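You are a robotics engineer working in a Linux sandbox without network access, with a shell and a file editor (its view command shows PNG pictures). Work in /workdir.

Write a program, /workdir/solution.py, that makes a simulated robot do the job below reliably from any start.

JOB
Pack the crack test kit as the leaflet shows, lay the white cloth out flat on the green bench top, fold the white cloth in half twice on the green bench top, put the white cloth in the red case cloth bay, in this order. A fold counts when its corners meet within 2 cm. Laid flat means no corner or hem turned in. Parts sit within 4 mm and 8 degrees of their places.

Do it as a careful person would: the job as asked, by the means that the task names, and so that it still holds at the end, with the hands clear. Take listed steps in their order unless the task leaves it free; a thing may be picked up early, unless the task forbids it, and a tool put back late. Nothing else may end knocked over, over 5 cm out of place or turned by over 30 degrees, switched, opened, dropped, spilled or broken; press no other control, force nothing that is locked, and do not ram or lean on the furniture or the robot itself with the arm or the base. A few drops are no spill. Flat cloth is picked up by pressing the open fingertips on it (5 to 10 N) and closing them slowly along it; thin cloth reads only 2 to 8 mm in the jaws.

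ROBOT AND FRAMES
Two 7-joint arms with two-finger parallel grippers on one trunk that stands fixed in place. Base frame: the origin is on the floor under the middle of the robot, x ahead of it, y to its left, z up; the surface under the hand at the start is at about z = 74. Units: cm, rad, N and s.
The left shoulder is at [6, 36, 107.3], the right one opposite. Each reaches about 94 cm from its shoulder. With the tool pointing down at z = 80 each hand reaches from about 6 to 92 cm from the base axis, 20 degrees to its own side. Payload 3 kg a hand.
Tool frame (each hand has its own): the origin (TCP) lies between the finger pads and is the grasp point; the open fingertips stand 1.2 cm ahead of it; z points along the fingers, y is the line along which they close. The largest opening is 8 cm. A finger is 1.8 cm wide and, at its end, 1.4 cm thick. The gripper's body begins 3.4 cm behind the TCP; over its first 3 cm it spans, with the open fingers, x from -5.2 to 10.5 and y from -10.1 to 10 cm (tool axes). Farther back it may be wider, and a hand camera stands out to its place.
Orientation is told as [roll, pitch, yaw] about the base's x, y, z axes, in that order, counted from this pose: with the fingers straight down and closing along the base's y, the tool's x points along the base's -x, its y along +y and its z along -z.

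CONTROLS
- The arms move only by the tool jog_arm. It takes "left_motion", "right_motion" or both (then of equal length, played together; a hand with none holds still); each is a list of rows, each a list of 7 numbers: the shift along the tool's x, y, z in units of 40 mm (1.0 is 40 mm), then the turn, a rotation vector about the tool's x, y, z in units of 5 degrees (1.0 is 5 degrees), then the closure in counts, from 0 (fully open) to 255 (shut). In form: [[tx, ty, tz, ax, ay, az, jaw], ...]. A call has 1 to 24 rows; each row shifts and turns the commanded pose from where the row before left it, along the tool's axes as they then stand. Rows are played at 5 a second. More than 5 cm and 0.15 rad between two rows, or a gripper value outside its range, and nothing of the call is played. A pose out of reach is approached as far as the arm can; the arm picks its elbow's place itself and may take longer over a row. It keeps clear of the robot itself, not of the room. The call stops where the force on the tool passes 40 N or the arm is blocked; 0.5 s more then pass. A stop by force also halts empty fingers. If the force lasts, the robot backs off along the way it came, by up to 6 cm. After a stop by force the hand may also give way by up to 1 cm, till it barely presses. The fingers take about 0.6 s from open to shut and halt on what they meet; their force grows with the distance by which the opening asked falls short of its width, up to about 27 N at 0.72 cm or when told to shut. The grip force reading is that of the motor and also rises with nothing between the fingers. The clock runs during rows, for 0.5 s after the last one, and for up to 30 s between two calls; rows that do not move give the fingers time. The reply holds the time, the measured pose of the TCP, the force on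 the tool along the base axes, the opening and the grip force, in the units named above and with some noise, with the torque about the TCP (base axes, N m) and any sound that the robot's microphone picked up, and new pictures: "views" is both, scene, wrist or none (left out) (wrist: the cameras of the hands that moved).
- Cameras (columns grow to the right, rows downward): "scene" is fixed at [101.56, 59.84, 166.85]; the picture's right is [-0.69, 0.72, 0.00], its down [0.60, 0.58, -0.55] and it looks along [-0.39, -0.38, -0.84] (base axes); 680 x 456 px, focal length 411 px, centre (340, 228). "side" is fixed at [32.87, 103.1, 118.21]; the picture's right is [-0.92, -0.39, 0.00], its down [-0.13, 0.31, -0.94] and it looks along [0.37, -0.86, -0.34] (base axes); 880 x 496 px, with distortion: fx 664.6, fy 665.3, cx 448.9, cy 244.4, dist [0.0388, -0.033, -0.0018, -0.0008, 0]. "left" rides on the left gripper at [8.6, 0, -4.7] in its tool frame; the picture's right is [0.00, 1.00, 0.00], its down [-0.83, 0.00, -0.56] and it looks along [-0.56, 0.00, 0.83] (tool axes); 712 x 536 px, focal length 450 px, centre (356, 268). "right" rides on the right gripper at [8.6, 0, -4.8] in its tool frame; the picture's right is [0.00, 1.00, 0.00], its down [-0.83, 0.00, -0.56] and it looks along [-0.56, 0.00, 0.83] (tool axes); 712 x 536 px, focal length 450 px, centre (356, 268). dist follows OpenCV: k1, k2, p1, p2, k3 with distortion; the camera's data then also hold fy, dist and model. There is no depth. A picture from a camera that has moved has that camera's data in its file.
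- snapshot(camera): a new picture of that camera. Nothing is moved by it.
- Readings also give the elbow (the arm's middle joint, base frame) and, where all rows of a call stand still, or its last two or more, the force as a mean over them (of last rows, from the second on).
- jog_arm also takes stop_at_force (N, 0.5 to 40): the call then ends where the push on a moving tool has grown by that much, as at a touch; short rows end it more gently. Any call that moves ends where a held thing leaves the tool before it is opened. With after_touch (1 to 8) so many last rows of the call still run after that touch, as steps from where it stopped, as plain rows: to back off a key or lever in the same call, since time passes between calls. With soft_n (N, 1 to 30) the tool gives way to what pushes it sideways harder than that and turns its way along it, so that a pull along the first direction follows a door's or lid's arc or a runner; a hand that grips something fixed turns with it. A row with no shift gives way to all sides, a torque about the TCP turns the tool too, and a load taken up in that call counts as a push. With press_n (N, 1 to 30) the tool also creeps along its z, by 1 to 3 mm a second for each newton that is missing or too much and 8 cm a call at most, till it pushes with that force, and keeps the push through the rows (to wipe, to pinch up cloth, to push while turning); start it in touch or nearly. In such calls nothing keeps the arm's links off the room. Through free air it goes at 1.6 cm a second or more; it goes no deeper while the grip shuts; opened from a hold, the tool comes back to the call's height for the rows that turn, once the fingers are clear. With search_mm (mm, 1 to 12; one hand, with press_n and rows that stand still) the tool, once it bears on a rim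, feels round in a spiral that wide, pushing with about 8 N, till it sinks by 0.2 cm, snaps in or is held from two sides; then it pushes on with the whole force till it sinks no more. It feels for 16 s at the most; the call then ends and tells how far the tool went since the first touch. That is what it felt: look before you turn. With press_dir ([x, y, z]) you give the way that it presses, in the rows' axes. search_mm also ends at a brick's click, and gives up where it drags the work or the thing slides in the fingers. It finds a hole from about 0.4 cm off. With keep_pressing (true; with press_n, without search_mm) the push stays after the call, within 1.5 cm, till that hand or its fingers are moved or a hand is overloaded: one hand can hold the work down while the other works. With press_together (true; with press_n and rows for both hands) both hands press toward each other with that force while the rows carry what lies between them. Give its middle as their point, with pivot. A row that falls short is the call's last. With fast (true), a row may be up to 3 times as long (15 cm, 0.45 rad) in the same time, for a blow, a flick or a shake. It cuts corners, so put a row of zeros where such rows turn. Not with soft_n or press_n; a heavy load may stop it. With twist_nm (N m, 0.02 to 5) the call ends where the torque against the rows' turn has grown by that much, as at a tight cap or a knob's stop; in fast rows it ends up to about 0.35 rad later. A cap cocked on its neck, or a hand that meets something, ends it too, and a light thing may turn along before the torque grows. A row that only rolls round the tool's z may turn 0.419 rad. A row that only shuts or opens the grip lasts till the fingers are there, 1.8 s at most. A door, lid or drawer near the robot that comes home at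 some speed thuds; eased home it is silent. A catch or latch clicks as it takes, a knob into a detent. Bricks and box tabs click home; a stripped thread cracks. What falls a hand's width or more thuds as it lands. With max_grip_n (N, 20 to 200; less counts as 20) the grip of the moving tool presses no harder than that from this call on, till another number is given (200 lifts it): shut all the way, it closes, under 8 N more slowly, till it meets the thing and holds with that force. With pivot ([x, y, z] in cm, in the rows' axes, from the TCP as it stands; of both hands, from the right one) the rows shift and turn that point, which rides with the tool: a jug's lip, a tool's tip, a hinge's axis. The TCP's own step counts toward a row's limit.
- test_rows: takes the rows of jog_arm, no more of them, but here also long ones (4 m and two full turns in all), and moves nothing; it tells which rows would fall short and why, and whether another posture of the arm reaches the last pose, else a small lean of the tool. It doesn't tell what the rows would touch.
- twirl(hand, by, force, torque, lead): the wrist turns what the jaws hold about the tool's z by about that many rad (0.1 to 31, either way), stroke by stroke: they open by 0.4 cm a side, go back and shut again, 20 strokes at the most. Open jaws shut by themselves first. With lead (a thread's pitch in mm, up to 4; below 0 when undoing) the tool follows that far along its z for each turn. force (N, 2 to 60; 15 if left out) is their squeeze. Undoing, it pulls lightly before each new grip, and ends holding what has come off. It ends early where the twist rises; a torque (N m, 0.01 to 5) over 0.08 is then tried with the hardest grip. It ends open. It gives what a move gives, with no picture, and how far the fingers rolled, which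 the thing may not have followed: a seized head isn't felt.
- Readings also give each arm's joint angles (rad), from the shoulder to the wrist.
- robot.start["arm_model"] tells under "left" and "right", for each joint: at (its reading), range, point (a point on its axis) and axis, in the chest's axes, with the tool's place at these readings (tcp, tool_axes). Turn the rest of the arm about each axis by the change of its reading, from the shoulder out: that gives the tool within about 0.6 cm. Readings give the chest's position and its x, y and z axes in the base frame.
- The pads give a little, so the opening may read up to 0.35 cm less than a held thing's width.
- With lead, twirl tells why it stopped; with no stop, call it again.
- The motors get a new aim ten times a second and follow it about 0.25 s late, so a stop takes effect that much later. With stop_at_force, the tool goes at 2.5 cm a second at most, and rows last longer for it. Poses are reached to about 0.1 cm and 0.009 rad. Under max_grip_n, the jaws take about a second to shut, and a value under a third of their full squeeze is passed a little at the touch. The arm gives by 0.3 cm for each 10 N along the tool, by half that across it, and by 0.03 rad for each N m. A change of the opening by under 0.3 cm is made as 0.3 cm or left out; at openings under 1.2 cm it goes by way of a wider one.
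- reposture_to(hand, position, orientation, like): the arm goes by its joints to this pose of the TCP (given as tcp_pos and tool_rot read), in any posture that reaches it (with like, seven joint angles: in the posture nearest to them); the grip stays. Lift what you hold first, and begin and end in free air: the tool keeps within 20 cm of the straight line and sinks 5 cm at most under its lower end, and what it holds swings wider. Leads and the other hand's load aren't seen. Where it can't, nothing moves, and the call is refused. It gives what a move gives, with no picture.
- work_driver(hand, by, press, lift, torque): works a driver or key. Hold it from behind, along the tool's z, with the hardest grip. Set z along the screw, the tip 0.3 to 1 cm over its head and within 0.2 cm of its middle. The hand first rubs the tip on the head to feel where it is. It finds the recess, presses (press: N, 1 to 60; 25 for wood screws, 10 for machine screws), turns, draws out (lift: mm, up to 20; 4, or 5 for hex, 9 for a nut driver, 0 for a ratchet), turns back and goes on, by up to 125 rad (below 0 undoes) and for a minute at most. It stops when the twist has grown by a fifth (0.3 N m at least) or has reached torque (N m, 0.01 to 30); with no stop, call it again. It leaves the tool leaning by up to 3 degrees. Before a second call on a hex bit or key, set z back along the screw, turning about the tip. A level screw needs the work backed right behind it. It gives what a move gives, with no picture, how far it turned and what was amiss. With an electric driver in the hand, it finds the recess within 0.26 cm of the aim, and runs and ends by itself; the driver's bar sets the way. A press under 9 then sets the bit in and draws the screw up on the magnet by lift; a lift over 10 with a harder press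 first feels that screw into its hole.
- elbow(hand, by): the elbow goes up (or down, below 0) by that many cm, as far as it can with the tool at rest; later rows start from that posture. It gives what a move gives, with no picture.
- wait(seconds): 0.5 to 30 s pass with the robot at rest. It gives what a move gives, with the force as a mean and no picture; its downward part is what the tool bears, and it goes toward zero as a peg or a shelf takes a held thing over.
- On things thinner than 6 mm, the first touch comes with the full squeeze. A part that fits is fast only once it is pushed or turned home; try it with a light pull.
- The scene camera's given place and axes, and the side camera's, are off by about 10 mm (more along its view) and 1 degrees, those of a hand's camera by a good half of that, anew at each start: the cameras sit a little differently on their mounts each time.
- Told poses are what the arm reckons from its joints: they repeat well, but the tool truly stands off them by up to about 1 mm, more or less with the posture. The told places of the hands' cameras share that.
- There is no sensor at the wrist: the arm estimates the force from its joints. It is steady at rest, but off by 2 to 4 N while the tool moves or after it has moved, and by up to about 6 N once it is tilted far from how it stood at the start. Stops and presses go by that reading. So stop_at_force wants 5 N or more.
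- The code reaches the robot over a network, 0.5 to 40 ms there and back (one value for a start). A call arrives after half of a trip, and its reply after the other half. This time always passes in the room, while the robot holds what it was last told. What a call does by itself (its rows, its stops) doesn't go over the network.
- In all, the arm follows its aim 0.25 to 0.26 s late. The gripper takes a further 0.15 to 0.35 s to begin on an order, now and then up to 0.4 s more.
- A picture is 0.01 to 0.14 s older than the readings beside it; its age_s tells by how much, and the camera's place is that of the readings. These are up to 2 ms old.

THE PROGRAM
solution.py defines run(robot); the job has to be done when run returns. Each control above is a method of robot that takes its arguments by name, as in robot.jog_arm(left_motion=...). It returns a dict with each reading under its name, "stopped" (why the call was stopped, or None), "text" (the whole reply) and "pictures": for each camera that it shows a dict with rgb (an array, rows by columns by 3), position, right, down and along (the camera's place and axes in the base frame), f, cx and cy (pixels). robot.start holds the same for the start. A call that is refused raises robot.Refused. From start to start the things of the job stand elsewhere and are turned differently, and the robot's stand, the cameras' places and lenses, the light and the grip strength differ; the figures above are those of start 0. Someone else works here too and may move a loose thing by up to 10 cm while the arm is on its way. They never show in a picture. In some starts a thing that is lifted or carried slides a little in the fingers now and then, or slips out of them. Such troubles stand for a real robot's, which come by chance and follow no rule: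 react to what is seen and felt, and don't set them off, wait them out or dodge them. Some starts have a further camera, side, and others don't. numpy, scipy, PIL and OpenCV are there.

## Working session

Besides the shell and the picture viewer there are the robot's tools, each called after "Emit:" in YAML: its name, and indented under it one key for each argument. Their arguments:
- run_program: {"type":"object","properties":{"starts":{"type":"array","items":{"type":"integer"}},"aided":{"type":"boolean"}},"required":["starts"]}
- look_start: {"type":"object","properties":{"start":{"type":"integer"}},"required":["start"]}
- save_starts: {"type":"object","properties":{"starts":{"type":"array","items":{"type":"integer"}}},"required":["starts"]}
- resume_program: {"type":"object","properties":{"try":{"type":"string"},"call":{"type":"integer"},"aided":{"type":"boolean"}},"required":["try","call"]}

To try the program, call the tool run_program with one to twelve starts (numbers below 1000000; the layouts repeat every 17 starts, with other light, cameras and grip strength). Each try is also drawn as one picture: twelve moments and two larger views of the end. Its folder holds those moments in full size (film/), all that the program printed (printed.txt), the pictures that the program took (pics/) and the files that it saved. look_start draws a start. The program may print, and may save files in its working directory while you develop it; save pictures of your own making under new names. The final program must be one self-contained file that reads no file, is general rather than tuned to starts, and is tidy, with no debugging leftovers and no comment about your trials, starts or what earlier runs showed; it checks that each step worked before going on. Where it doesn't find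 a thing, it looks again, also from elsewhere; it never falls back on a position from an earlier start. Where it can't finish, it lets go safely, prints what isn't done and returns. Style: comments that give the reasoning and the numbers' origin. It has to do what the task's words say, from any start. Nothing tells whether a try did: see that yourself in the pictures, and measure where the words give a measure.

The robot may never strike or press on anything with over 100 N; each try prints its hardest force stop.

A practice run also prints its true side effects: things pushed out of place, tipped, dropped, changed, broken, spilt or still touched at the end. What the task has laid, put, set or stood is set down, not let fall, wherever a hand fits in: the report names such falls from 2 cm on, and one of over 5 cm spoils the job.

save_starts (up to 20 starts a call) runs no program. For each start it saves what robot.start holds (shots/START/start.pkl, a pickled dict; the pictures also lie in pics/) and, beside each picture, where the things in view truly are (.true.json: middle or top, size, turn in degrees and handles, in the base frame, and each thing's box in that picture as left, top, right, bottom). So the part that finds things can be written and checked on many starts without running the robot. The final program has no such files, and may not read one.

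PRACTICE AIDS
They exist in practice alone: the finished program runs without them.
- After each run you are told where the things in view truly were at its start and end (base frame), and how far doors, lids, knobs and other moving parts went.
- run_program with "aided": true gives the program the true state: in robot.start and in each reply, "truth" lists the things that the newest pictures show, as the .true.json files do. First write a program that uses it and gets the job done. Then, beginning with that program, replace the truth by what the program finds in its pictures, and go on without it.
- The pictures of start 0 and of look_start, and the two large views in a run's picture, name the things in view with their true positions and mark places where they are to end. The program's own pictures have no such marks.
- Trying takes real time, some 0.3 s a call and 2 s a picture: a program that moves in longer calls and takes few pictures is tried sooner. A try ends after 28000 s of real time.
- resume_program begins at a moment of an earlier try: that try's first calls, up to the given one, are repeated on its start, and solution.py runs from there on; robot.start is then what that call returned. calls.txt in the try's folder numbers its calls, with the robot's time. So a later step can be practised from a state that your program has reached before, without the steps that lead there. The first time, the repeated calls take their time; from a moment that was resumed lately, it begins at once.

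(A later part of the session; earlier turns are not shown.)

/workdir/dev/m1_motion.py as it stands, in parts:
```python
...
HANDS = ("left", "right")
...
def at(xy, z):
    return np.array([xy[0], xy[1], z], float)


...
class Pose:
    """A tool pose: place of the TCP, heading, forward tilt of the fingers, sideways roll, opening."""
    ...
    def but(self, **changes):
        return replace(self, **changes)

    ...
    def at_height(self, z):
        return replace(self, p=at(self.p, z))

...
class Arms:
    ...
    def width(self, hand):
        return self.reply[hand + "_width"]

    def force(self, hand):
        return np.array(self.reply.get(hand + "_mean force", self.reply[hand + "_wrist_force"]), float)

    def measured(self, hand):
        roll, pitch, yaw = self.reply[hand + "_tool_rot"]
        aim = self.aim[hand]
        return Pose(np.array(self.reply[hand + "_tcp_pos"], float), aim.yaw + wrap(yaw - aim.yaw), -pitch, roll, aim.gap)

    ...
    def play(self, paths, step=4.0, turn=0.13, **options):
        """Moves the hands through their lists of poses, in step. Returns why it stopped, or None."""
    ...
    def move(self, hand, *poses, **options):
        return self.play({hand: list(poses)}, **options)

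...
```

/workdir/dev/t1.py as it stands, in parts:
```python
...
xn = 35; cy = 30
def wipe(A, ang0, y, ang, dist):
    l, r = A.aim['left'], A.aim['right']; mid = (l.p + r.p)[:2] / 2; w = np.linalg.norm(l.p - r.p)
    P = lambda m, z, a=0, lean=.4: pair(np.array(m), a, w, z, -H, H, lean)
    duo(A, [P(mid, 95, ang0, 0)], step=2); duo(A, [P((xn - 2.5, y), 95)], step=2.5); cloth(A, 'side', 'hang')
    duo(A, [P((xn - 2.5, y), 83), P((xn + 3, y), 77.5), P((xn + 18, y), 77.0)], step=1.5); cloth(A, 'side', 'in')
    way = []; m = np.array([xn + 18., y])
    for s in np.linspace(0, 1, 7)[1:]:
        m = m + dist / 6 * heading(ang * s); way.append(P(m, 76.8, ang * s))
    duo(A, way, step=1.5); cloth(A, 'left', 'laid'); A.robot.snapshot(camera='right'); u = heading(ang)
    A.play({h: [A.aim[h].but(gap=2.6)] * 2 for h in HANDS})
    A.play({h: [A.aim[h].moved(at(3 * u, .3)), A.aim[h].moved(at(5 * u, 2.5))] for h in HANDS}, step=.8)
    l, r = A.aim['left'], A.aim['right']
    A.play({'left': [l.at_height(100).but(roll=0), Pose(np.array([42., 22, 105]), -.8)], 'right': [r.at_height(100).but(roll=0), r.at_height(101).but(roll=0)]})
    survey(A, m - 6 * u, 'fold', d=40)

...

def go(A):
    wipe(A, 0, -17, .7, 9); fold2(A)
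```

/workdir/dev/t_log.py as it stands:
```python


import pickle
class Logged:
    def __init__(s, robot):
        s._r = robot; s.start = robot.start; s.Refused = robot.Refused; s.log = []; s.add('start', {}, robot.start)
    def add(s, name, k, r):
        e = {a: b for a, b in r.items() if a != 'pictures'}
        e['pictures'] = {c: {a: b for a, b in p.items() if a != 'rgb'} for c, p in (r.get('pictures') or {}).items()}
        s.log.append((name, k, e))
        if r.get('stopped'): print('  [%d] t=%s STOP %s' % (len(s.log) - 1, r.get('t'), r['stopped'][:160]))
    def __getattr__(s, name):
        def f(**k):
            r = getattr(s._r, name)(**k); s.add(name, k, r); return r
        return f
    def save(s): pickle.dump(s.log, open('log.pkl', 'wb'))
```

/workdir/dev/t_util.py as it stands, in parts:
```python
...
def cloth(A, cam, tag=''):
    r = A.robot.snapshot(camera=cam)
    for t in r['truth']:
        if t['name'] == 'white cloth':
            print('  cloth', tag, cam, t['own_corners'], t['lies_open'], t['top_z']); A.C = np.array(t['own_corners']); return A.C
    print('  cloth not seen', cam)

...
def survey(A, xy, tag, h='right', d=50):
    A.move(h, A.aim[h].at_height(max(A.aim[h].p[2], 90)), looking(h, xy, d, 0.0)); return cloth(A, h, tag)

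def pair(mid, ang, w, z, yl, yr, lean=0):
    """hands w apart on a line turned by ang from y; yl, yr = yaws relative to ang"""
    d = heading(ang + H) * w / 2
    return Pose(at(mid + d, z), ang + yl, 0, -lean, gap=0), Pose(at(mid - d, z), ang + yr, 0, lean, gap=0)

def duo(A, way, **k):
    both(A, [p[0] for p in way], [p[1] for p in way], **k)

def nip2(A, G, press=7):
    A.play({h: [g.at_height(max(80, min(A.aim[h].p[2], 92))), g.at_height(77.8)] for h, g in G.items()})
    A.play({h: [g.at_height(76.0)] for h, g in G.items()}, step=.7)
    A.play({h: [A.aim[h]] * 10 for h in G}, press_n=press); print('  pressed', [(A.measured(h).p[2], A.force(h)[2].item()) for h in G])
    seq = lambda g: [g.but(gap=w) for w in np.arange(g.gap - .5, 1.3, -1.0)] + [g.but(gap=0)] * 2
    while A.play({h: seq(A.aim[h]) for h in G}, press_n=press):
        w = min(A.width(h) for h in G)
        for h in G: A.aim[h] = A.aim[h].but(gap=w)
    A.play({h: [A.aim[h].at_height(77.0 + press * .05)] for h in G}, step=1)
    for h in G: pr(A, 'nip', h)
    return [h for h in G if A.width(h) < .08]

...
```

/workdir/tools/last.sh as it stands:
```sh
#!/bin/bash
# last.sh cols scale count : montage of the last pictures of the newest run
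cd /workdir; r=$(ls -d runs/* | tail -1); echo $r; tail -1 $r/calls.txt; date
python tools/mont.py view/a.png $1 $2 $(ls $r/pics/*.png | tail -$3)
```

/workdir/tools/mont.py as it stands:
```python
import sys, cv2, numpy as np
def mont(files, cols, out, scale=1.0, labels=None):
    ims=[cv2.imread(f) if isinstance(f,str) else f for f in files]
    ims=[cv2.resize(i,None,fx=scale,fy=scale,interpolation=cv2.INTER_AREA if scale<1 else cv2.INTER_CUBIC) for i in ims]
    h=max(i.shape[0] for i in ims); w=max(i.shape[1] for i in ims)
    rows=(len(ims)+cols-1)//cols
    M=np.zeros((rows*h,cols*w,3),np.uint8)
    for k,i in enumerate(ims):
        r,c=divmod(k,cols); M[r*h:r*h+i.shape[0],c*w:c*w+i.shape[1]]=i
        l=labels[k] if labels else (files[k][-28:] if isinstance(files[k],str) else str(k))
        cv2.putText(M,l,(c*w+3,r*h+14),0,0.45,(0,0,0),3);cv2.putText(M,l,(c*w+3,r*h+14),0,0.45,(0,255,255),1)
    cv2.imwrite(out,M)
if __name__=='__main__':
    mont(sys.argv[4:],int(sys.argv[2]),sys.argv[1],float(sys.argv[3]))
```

View /workdir/view/a.png

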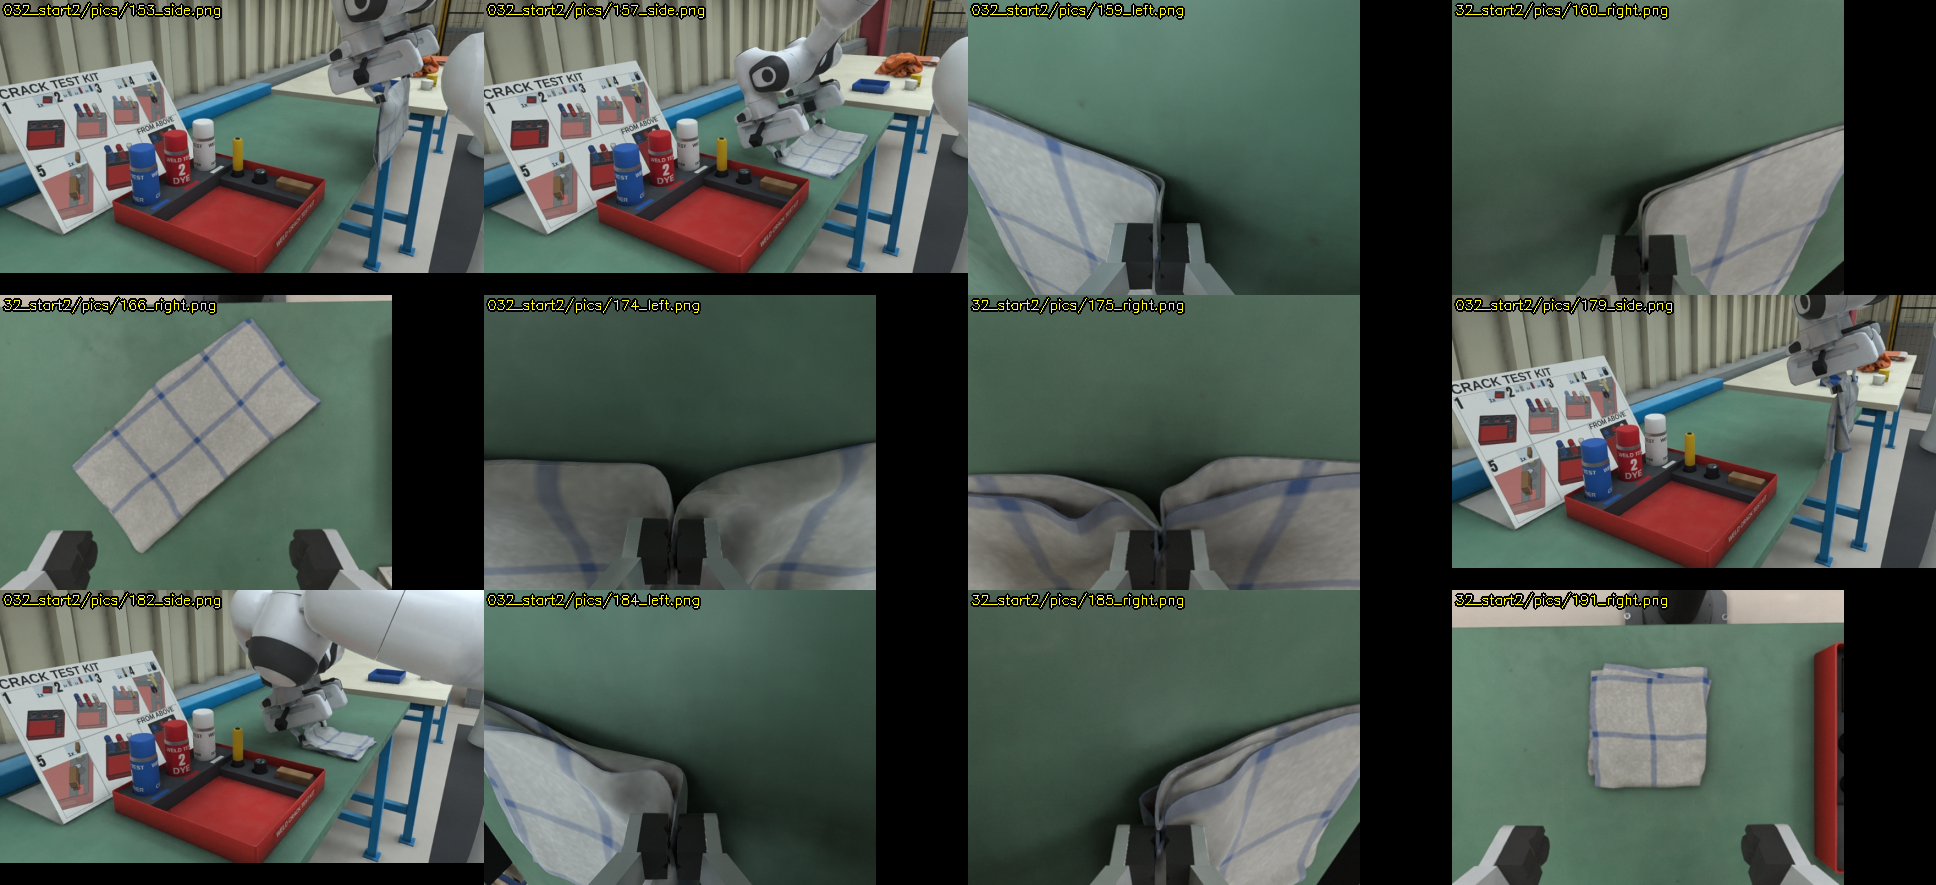

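```bash
cd /workdir
cp dev/t1.py dev/e_wipe.py; grep snapshot runs/032_start2/calls.txt | tail -12 | head -7
python - <<'E'
s=open('dev/t_util.py').read()
s=s.replace("A.play({h: [A.aim[h]] * 10 for h in G}, press_n=press); print('  pressed', [(A.measured(h).p[2], A.force(h)[2].item()) for h in G])","A.play({h: [A.aim[h]] * 16 for h in G}, press_n=press); print('  pressed', [(A.measured(h).p[2].item(), A.force(h)[2].item()) for h in G])")
s=s.replace("    A.play({h: [A.aim[h].at_height(77.0 + press * .05)]","""    for i in range(2):
        weak = [h for h in G if A.reply[h + '_grip_force'] < 10]; print('  grip', [(A.width(h), A.reply[h + '_grip_force']) for h in G])
        if not weak: break
        A.play({h: [A.aim[h].but(gap=1.6), A.aim[h].but(gap=0), A.aim[h].but(gap=0)] for h in weak}, press_n=press)
    A.play({h: [A.aim[h].at_height(77.0 + press * .05)]""")
open('dev/t_util.py','w').write(s)
s=open('dev/t1.py').read()
s=s[:s.index('def wipe')]+'''
def go(A):
    C = cloth(A, 'right')[:, :2]; cx = 55.5
    t = [t for t in A.robot.start['truth'] if t['name'] == 'white cloth'][0]; print(t['centre'], t.get('size'))
    x, y = (54.3, -12.0) if A.reply['t'] > 287 else (59.3, -12.8)
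    G = dict(left=Pose(at((x, y + 6.5), 77), -H, gap=8), right=Pose(at((x, y - 6.5), 77), H, gap=8))
    A.play({h: [g.at_height(100)] for h, g in G.items()}); A.play({h: [g.at_height(80)] for h, g in G.items()}); A.robot.snapshot(camera='right')
    nip2(A, G, 28); cloth(A, 'left', 'up'); A.robot.snapshot(camera='right')
    l, r = A.aim['left'], A.aim['right']; w = np.linalg.norm(l.p - r.p)
    P = lambda x, y, z, lean=0: pair(np.array([x, y]), 0, w, z, -H, H, lean)
    duo(A, [P(x, y, 92)], step=2); cloth(A, 'side', 'hang'); y2 = cy + 3.8
    duo(A, [P(cx - 19, y, 92), P(cx - 19, y2, 92), P(cx - 19, y2, 85)], step=3); cloth(A, 'side', 'hang')
    duo(A, [P(cx - 13, y2, 81), P(cx - 8, y2, 79), P(cx - 3, y2, 78)], step=1.2); cloth(A, 'side', 'in'); A.robot.snapshot(camera='left'); A.robot.snapshot(camera='right')
    A.play({h: [A.aim[h].but(gap=7)] * 2 for h in HANDS}); cloth(A, 'left', 'open'); A.robot.snapshot(camera='right')
    l, r = A.aim['left'], A.aim['right']
    A.play({'left': [l.at_height(100), l.at_height(101)], 'right': [r.at_height(100), Pose(np.array([42., -22, 105]), .8)]})
    survey(A, (cx - 5, y2), 'bay', 'left', d=36)
'''
open('dev/t1.py','w').write(s)
E
cat dev/m1_motion.py dev/m2_room.py dev/t_log.py dev/t_util.py dev/t1.py > solution.py
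```

```text
123 220.6 s snapshot
126 226.8 s snapshot
128 231.0 s snapshot
129 231.0 s snapshot
134 242.7 s snapshot
141 263.9 s snapshot
142 263.9 s snapshot
```

Emit:
resume_program:
  try: "032_start2"
  call: 156
  aided: true

```text
start 2: the program crashed; ended at 314 s after 14 calls; force stops 0; side effects: kit cloth is still touched; picture: runs/033_start2/film.png
truly, at the start (base frame, cm): blue cleaner can middle [62.7, -0.9, 81.5], turned 39.0 degrees; red dye can middle [53.6, 5.8, 81.5], turned -50.0 degrees; white developer can middle [44.2, 0.7, 81.5], turned -156.0 degrees; inspection torch middle [71.4, 9.2, 79.6], turned 99.0 degrees; stand magnifier middle [55.2, -7.4, 76.3], turned -77.0 degrees; brass block brush middle [42.8, -10.8, 76.0], turned -20.0 degrees; white cloth middle [60.1, -25.0, 74.6], its own corners [[48.9, -22.8, 74.2], [40.4, -38.3, 74.1], [73.2, -30.1, 74.1], [80.2, -10.2, 74.1]], 54% lying open; green bench top top [65.5, 0.0, 74.0], turned -90.0 degrees; red case cloth bay top [50.9, 33.8, 74.4], turned -90.0 degrees; red case middle [55.5, 30.0, 76.4], turned -90.0 degrees; test kit leaflet middle [86.1, 32.7, 87.3], turned -89.0 degrees
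truly, at the end (base frame, cm): blue cleaner can middle [67.4, 40.4, 81.9], turned 62.0 degrees; red dye can middle [67.4, 30.9, 81.9], turned -28.0 degrees; white developer can middle [67.4, 21.4, 81.9], turned -134.0 degrees; inspection torch middle [59.6, 18.5, 80.0], turned 122.0 degrees; stand magnifier middle [53.3, 18.7, 76.7], turned -54.0 degrees; brass block brush middle [44.7, 18.7, 76.4], turned -90.0 degrees; white cloth middle [35.5, 33.5, 86.2], its own corners [[30.6, 30.1, 90.5], [36.9, 26.1, 77.3], [36.2, 25.1, 77.9], [34.8, 26.7, 77.6]], 10% lying open; green bench top top [65.5, 0.0, 74.0], turned -90.0 degrees; red case cloth bay top [50.9, 33.9, 74.4], turned -90.0 degrees; red case middle [55.5, 30.0, 76.4], turned -90.0 degrees
  cloth  right [[42.5, -21.0, 74.7], [41.9, -20.9, 74.1], [41.6, -21.2, 74.7], [40.3, -19.0, 74.1]] 0.27 76.4
[50.6, -12.2, 74.5] None
  pressed [(75.5, 25.12), (75.58, 25.28)]
  grip [(1.23, 19.4), (0.91, 20.0)]
nip 306.2 [54.4, -5.57, 76.92] [0.002, -0.007, -1.573] [-0.7, -0.9, 0.4] 0.76 9.4 
nip 306.2 [54.17, -18.44, 77.06] [0.002, -0.007, 1.567] [-0.8, 0.0, 1.3] 0.7 16.9 
  cloth up left [[46.8, -19.4, 79.4], [44.6, -21.2, 74.1], [44.2, -21.4, 74.7], [43.2, -19.4, 74.3]] 0.18 79.4
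  cloth hang side [[48.7, -15.3, 93.4], [53.8, -20.3, 79.8], [53.0, -21.1, 80.3], [51.7, -19.6, 80.0]] 0.1 94.1
L 314.5 [36.57, 40.05, 90.51] [0.003, -0.002, -1.569] [-0.5, 0.1, 0.9] 0.76 9.5 
R 314.5 [36.33, 27.34, 89.64] [0.0, 0.002, 1.574] [-2.3, -0.8, 1.2] 0.7 16.2 
4]
right_tool_rot: [0.0, 0.002, 1.574]
right_wrist_force: [-2.3, -0.8, 1.2]
right_moment: [0.12, -0.07, -0.26]
right_width: 0.7
right_grip_force: 16.2
right_joint angles: [1.038, 0.667, 0.105, 1.559, -0.084, 0.922, -0.401]
right_elbow: [18.39, -13.2, 127.09]
left joints allow a turn about the tool's z of: [0.0, -3.491]
right joints allow a turn about the tool's z of: [2.793, -3.665]
chest position: [0.0, -0.04, 107.29]
chest axes: [[1.0, 0.0002, 0.0], [-0.0002, 1.0, 0.0003], [0.0, -0.0003, 1.0]]
Traceback (most recent call last):
  File "solution.py", line 377, in run
    try: go(Arms(robot))
         ~~^^^^^^^^^^^^^
  File "solution.py", line 392, in go
    duo(A, [P(cx - 19, y, 92), P(cx - 19, y2, 92), P(cx - 19, y2, 85)], step=3); cloth(A, 'side', 'hang')
    ~~~^^^^^^^^^^^^^^^^^^^^^^^^^^^^^^^^^^^^^^^^^^^^^^^^^^^^^^^^^^^^^^^^^^^^^^^^
  File "solution.py", line 349, in duo
    both(A, [p[0] for p in way], [p[1] for p in way], **k)
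    ~~~~^^^^^^^^^^^^^^^^^^^^^^^^^^^^^^^^^^^^^^^^^^^^^^^^^^
  File "solution.py", line 306, in both
    if s: pr(A, 'L', 'left'); pr(A, 'R'); print(A.reply['text'][-500:]); raise Unfinished(s)
                                                                         ^^^^^^^^^^^^^^^^^^^
<run_path>.Unfinished: the arm fell short
```

Emit:
resume_program:
  try: "030_start2"
  call: 156
  aided: true

```text
start 2: the program ran to its end; ended at 329 s after 26 calls; force stops 0; side effects: none; picture: runs/034_start2/film.png
truly, at the start (base frame, cm): blue cleaner can middle [62.7, -0.9, 81.5], turned 39.0 degrees; red dye can middle [53.6, 5.8, 81.5], turned -50.0 degrees; white developer can middle [44.2, 0.7, 81.5], turned -156.0 degrees; inspection torch middle [71.4, 9.2, 79.6], turned 99.0 degrees; stand magnifier middle [55.2, -7.4, 76.3], turned -77.0 degrees; brass block brush middle [42.8, -10.8, 76.0], turned -20.0 degrees; white cloth middle [60.1, -25.0, 74.6], its own corners [[48.9, -22.8, 74.2], [40.4, -38.3, 74.1], [73.2, -30.1, 74.1], [80.2, -10.2, 74.1]], 54% lying open; green bench top top [65.5, 0.0, 74.0], turned -90.0 degrees; red case cloth bay top [50.9, 33.8, 74.4], turned -90.0 degrees; red case middle [55.5, 30.0, 76.4], turned -90.0 degrees; test kit leaflet middle [86.1, 32.7, 87.3], turned -89.0 degrees
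truly, at the end (base frame, cm): blue cleaner can middle [67.4, 40.4, 81.9], turned 62.0 degrees; red dye can middle [67.4, 30.9, 81.9], turned -28.0 degrees; white developer can middle [67.4, 21.4, 81.9], turned -134.0 degrees; inspection torch middle [59.6, 18.5, 80.0], turned 122.0 degrees; stand magnifier middle [53.3, 18.7, 76.7], turned -54.0 degrees; brass block brush middle [44.7, 18.7, 76.4], turned -90.0 degrees; white cloth middle [50.7, 34.0, 75.5], its own corners [[42.0, 25.3, 74.7], [45.0, 26.6, 74.5], [42.1, 27.7, 74.6], [41.6, 26.2, 74.5]], 19% lying open; green bench top top [65.5, 0.0, 74.0], turned -90.0 degrees; red case cloth bay top [50.9, 33.9, 74.4], turned -90.0 degrees; red case middle [55.5, 30.0, 76.4], turned -90.0 degrees; test kit leaflet middle [86.1, 32.7, 87.3], turned -89.0 degrees
  cloth  right [[45.3, -21.2, 74.2], [49.1, -20.1, 74.1], [45.5, -18.7, 74.1], [45.0, -20.4, 74.1]] 0.28 76.2
[56.0, -12.5, 74.5] None
  pressed [(75.52, 24.69), (75.61, 25.17)]
  grip [(1.44, 18.9), (0.95, 20.4)]
nip 303.9 [59.35, -6.33, 76.87] [0.002, 0.002, -1.572] [-0.6, -2.5, 1.1] 0.84 18.4 
nip 303.9 [59.34, -19.35, 77.14] [0.0, -0.005, 1.569] [-0.2, 2.6, -0.4] 0.87 19.7 
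  cloth up left [[48.9, -21.1, 74.2], [52.5, -20.2, 74.1], [49.0, -18.7, 74.1], [48.5, -20.4, 74.1]] 0.19 78.9
  cloth hang side [[57.0, -20.9, 80.4], [58.7, -19.8, 82.6], [58.1, -18.6, 79.9], [57.1, -20.1, 79.8]] 0.08 93.9
  cloth hang side [[34.0, 25.3, 74.1], [36.6, 26.7, 75.7], [36.0, 27.8, 74.1], [34.9, 26.3, 74.1]] 0.09 86.9
  cloth in side [[42.0, 25.3, 74.9], [45.0, 26.6, 74.5], [42.1, 27.8, 74.6], [41.6, 26.2, 74.5]] 0.16 79.8
  cloth open left [[42.0, 25.3, 74.7], [45.0, 26.6, 74.5], [42.1, 27.7, 74.6], [41.6, 26.2, 74.5]] 0.19 79.3
  cloth bay left [[42.0, 25.3, 74.7], [45.0, 26.6, 74.5], [42.1, 27.7, 74.6], [41.6, 26.2, 74.5]] 0.19 79.3
```

```bash
cd /workdir; ls -ld --time-style=full-iso runs/03[34]*/printed.txt; python tools/mont.py view/a.png 4 0.55 $(ls runs/033*/pics/*.png | tail -11) $(ls runs/034*/pics/*.png | tail -5)
```

```text
-rw-r--r-- 1 agent agent 2252 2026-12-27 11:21:29.569386823 +0000 runs/033_start2/printed.txt
-rw-r--r-- 1 agent agent 1038 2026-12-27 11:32:25.483173854 +0000 runs/034_start2/printed.txt
```

View /workdir/view/a.png

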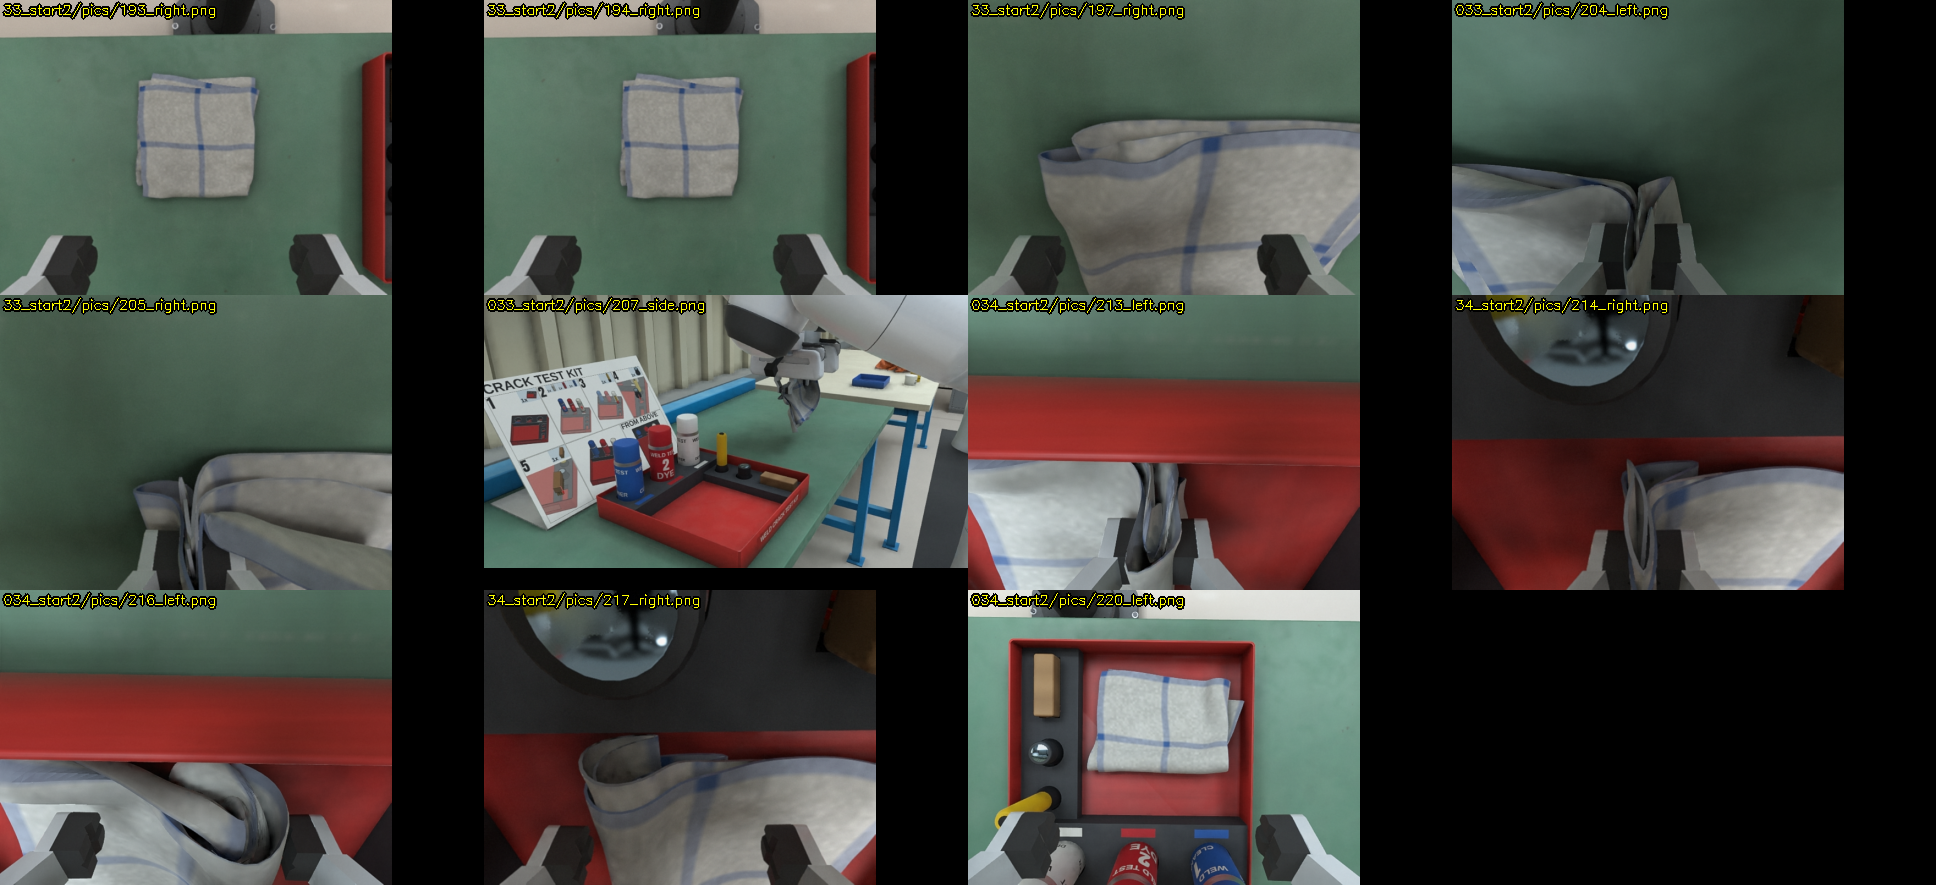

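```bash
cd /workdir
python - <<'E'
s=open('dev/t1.py').read()
s=s[:s.index('def go')]+'''
def go(A):
    C = cloth(A, 'right')[:, :2]; cx = 55.5; h = 'left'
    x, y = (54.5, -12.0) if A.reply['t'] > 287 else (59.8, -12.8)
    g = Pose(at((x, y), 77), H, gap=8)
    A.play({'right': [Pose(np.array([36., -52, 108]))], h: [g.at_height(100)]}); A.move(h, g.at_height(80)); A.robot.snapshot(camera=h)
    nip2(A, {h: g}, 16); cloth(A, 'left', 'up')
    g = A.aim[h]; A.move(h, g.at_height(92), step=2); cloth(A, 'side', 'hang'); A.robot.snapshot(camera='left')
    P = lambda y, z: g.but(p=np.array([cx - 4.6, cy + y, z]), yaw=0)
    A.move(h, P(-30, 96), P(24, 96), step=3); cloth(A, 'side', 'hang')
    A.move(h, P(24, 88), P(15, 84.2), P(10, 83), P(-2.5, 80), step=1.5); cloth(A, 'side', 'in')
    A.move(h, P(-1.7, 78.6), P(.5, 76.4), step=.8); cloth(A, 'left', 'foot')
    A.move(h, *[A.aim[h]] * 10, press_n=8); A.move(h, *[A.aim[h].but(gap=w) for w in (3, 5, 8, 8)], press_n=8); cloth(A, 'left', 'open')
    A.move(h, A.aim[h].at_height(100)); survey(A, (cx - 5, cy + 3.8), 'bay', 'left', d=36); A.robot.snapshot(camera='side')
'''
open('dev/t1.py','w').write(s)
E
cat dev/m1_motion.py dev/m2_room.py dev/t_log.py dev/t_util.py dev/t1.py > solution.py
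```

```text
(no output)
```

Emit:
resume_program:
  try: "030_start2"
  call: 156
  aided: true

```text
start 2: the program ran to its end; ended at 331 s after 28 calls; force stops 0; side effects: none; picture: runs/035_start2/film.png
truly, at the start (base frame, cm): blue cleaner can middle [62.7, -0.9, 81.5], turned 39.0 degrees; red dye can middle [53.6, 5.8, 81.5], turned -50.0 degrees; white developer can middle [44.2, 0.7, 81.5], turned -156.0 degrees; inspection torch middle [71.4, 9.2, 79.6], turned 99.0 degrees; stand magnifier middle [55.2, -7.4, 76.3], turned -77.0 degrees; brass block brush middle [42.8, -10.8, 76.0], turned -20.0 degrees; white cloth middle [60.1, -25.0, 74.6], its own corners [[48.9, -22.8, 74.2], [40.4, -38.3, 74.1], [73.2, -30.1, 74.1], [80.2, -10.2, 74.1]], 54% lying open; green bench top top [65.5, 0.0, 74.0], turned -90.0 degrees; red case cloth bay top [50.9, 33.8, 74.4], turned -90.0 degrees; red case middle [55.5, 30.0, 76.4], turned -90.0 degrees; test kit leaflet middle [86.1, 32.7, 87.3], turned -89.0 degrees
truly, at the end (base frame, cm): blue cleaner can middle [67.4, 40.4, 81.9], turned 62.0 degrees; red dye can middle [67.4, 30.9, 81.9], turned -28.0 degrees; white developer can middle [67.4, 21.4, 81.9], turned -134.0 degrees; inspection torch middle [59.6, 18.5, 80.0], turned 122.0 degrees; stand magnifier middle [53.3, 18.7, 76.7], turned -54.0 degrees; brass block brush middle [44.7, 18.8, 76.4], turned -90.0 degrees; white cloth middle [50.8, 32.4, 75.8], its own corners [[41.0, 39.1, 74.5], [42.6, 33.2, 74.5], [43.6, 38.6, 74.6], [42.0, 39.5, 74.5]], 19% lying open; green bench top top [65.5, 0.0, 74.0], turned -90.0 degrees; red case cloth bay top [50.9, 33.9, 74.4], turned -90.0 degrees; red case middle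 [55.5, 30.0, 76.4], turned -90.0 degrees; test kit leaflet middle [86.1, 32.7, 87.3], turned -89.0 degrees
  cloth  right [[45.3, -21.2, 74.2], [49.1, -20.1, 74.1], [45.5, -18.7, 74.1], [45.0, -20.4, 74.1]] 0.28 76.2
  pressed [(75.49, 14.23)]
  grip [(0.7, 14.1)]
nip 304.3 [59.87, -12.78, 76.94] [-0.002, -0.002, 1.573] [-0.3, 0.0, 0.9] 0.65 13.0 
  cloth up left [[48.9, -21.7, 74.1], [52.5, -20.5, 74.1], [48.8, -19.4, 74.1], [48.5, -21.1, 74.1]] 0.21 78.8
  cloth hang side [[55.5, -20.7, 79.9], [59.0, -20.2, 82.4], [58.3, -19.1, 79.2], [56.6, -19.9, 79.3]] 0.1 93.8
  cloth hang side [[44.2, 59.4, 83.9], [43.7, 54.9, 86.3], [44.7, 55.3, 83.0], [45.0, 57.9, 83.2]] 0.1 97.9
  cloth in side [[41.0, 37.1, 74.5], [42.5, 33.3, 74.5], [43.5, 37.6, 74.5], [42.0, 37.5, 74.5]] 0.19 81.9
  cloth foot left [[40.7, 37.0, 74.5], [42.6, 33.1, 74.5], [43.4, 37.6, 74.5], [41.8, 37.4, 74.5]] 0.17 79.0
  cloth open left [[40.9, 39.1, 74.5], [42.6, 33.2, 74.5], [43.6, 38.5, 74.6], [42.0, 39.5, 74.5]] 0.19 79.1
  cloth bay left [[41.0, 39.1, 74.5], [42.6, 33.2, 74.5], [43.6, 38.6, 74.6], [42.0, 39.5, 74.5]] 0.19 78.9
```

```bash
cd /workdir; bash tools/last.sh 4 0.55 10
```

```text
runs/035_start2
184 330.6 s snapshot
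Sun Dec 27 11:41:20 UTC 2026
```

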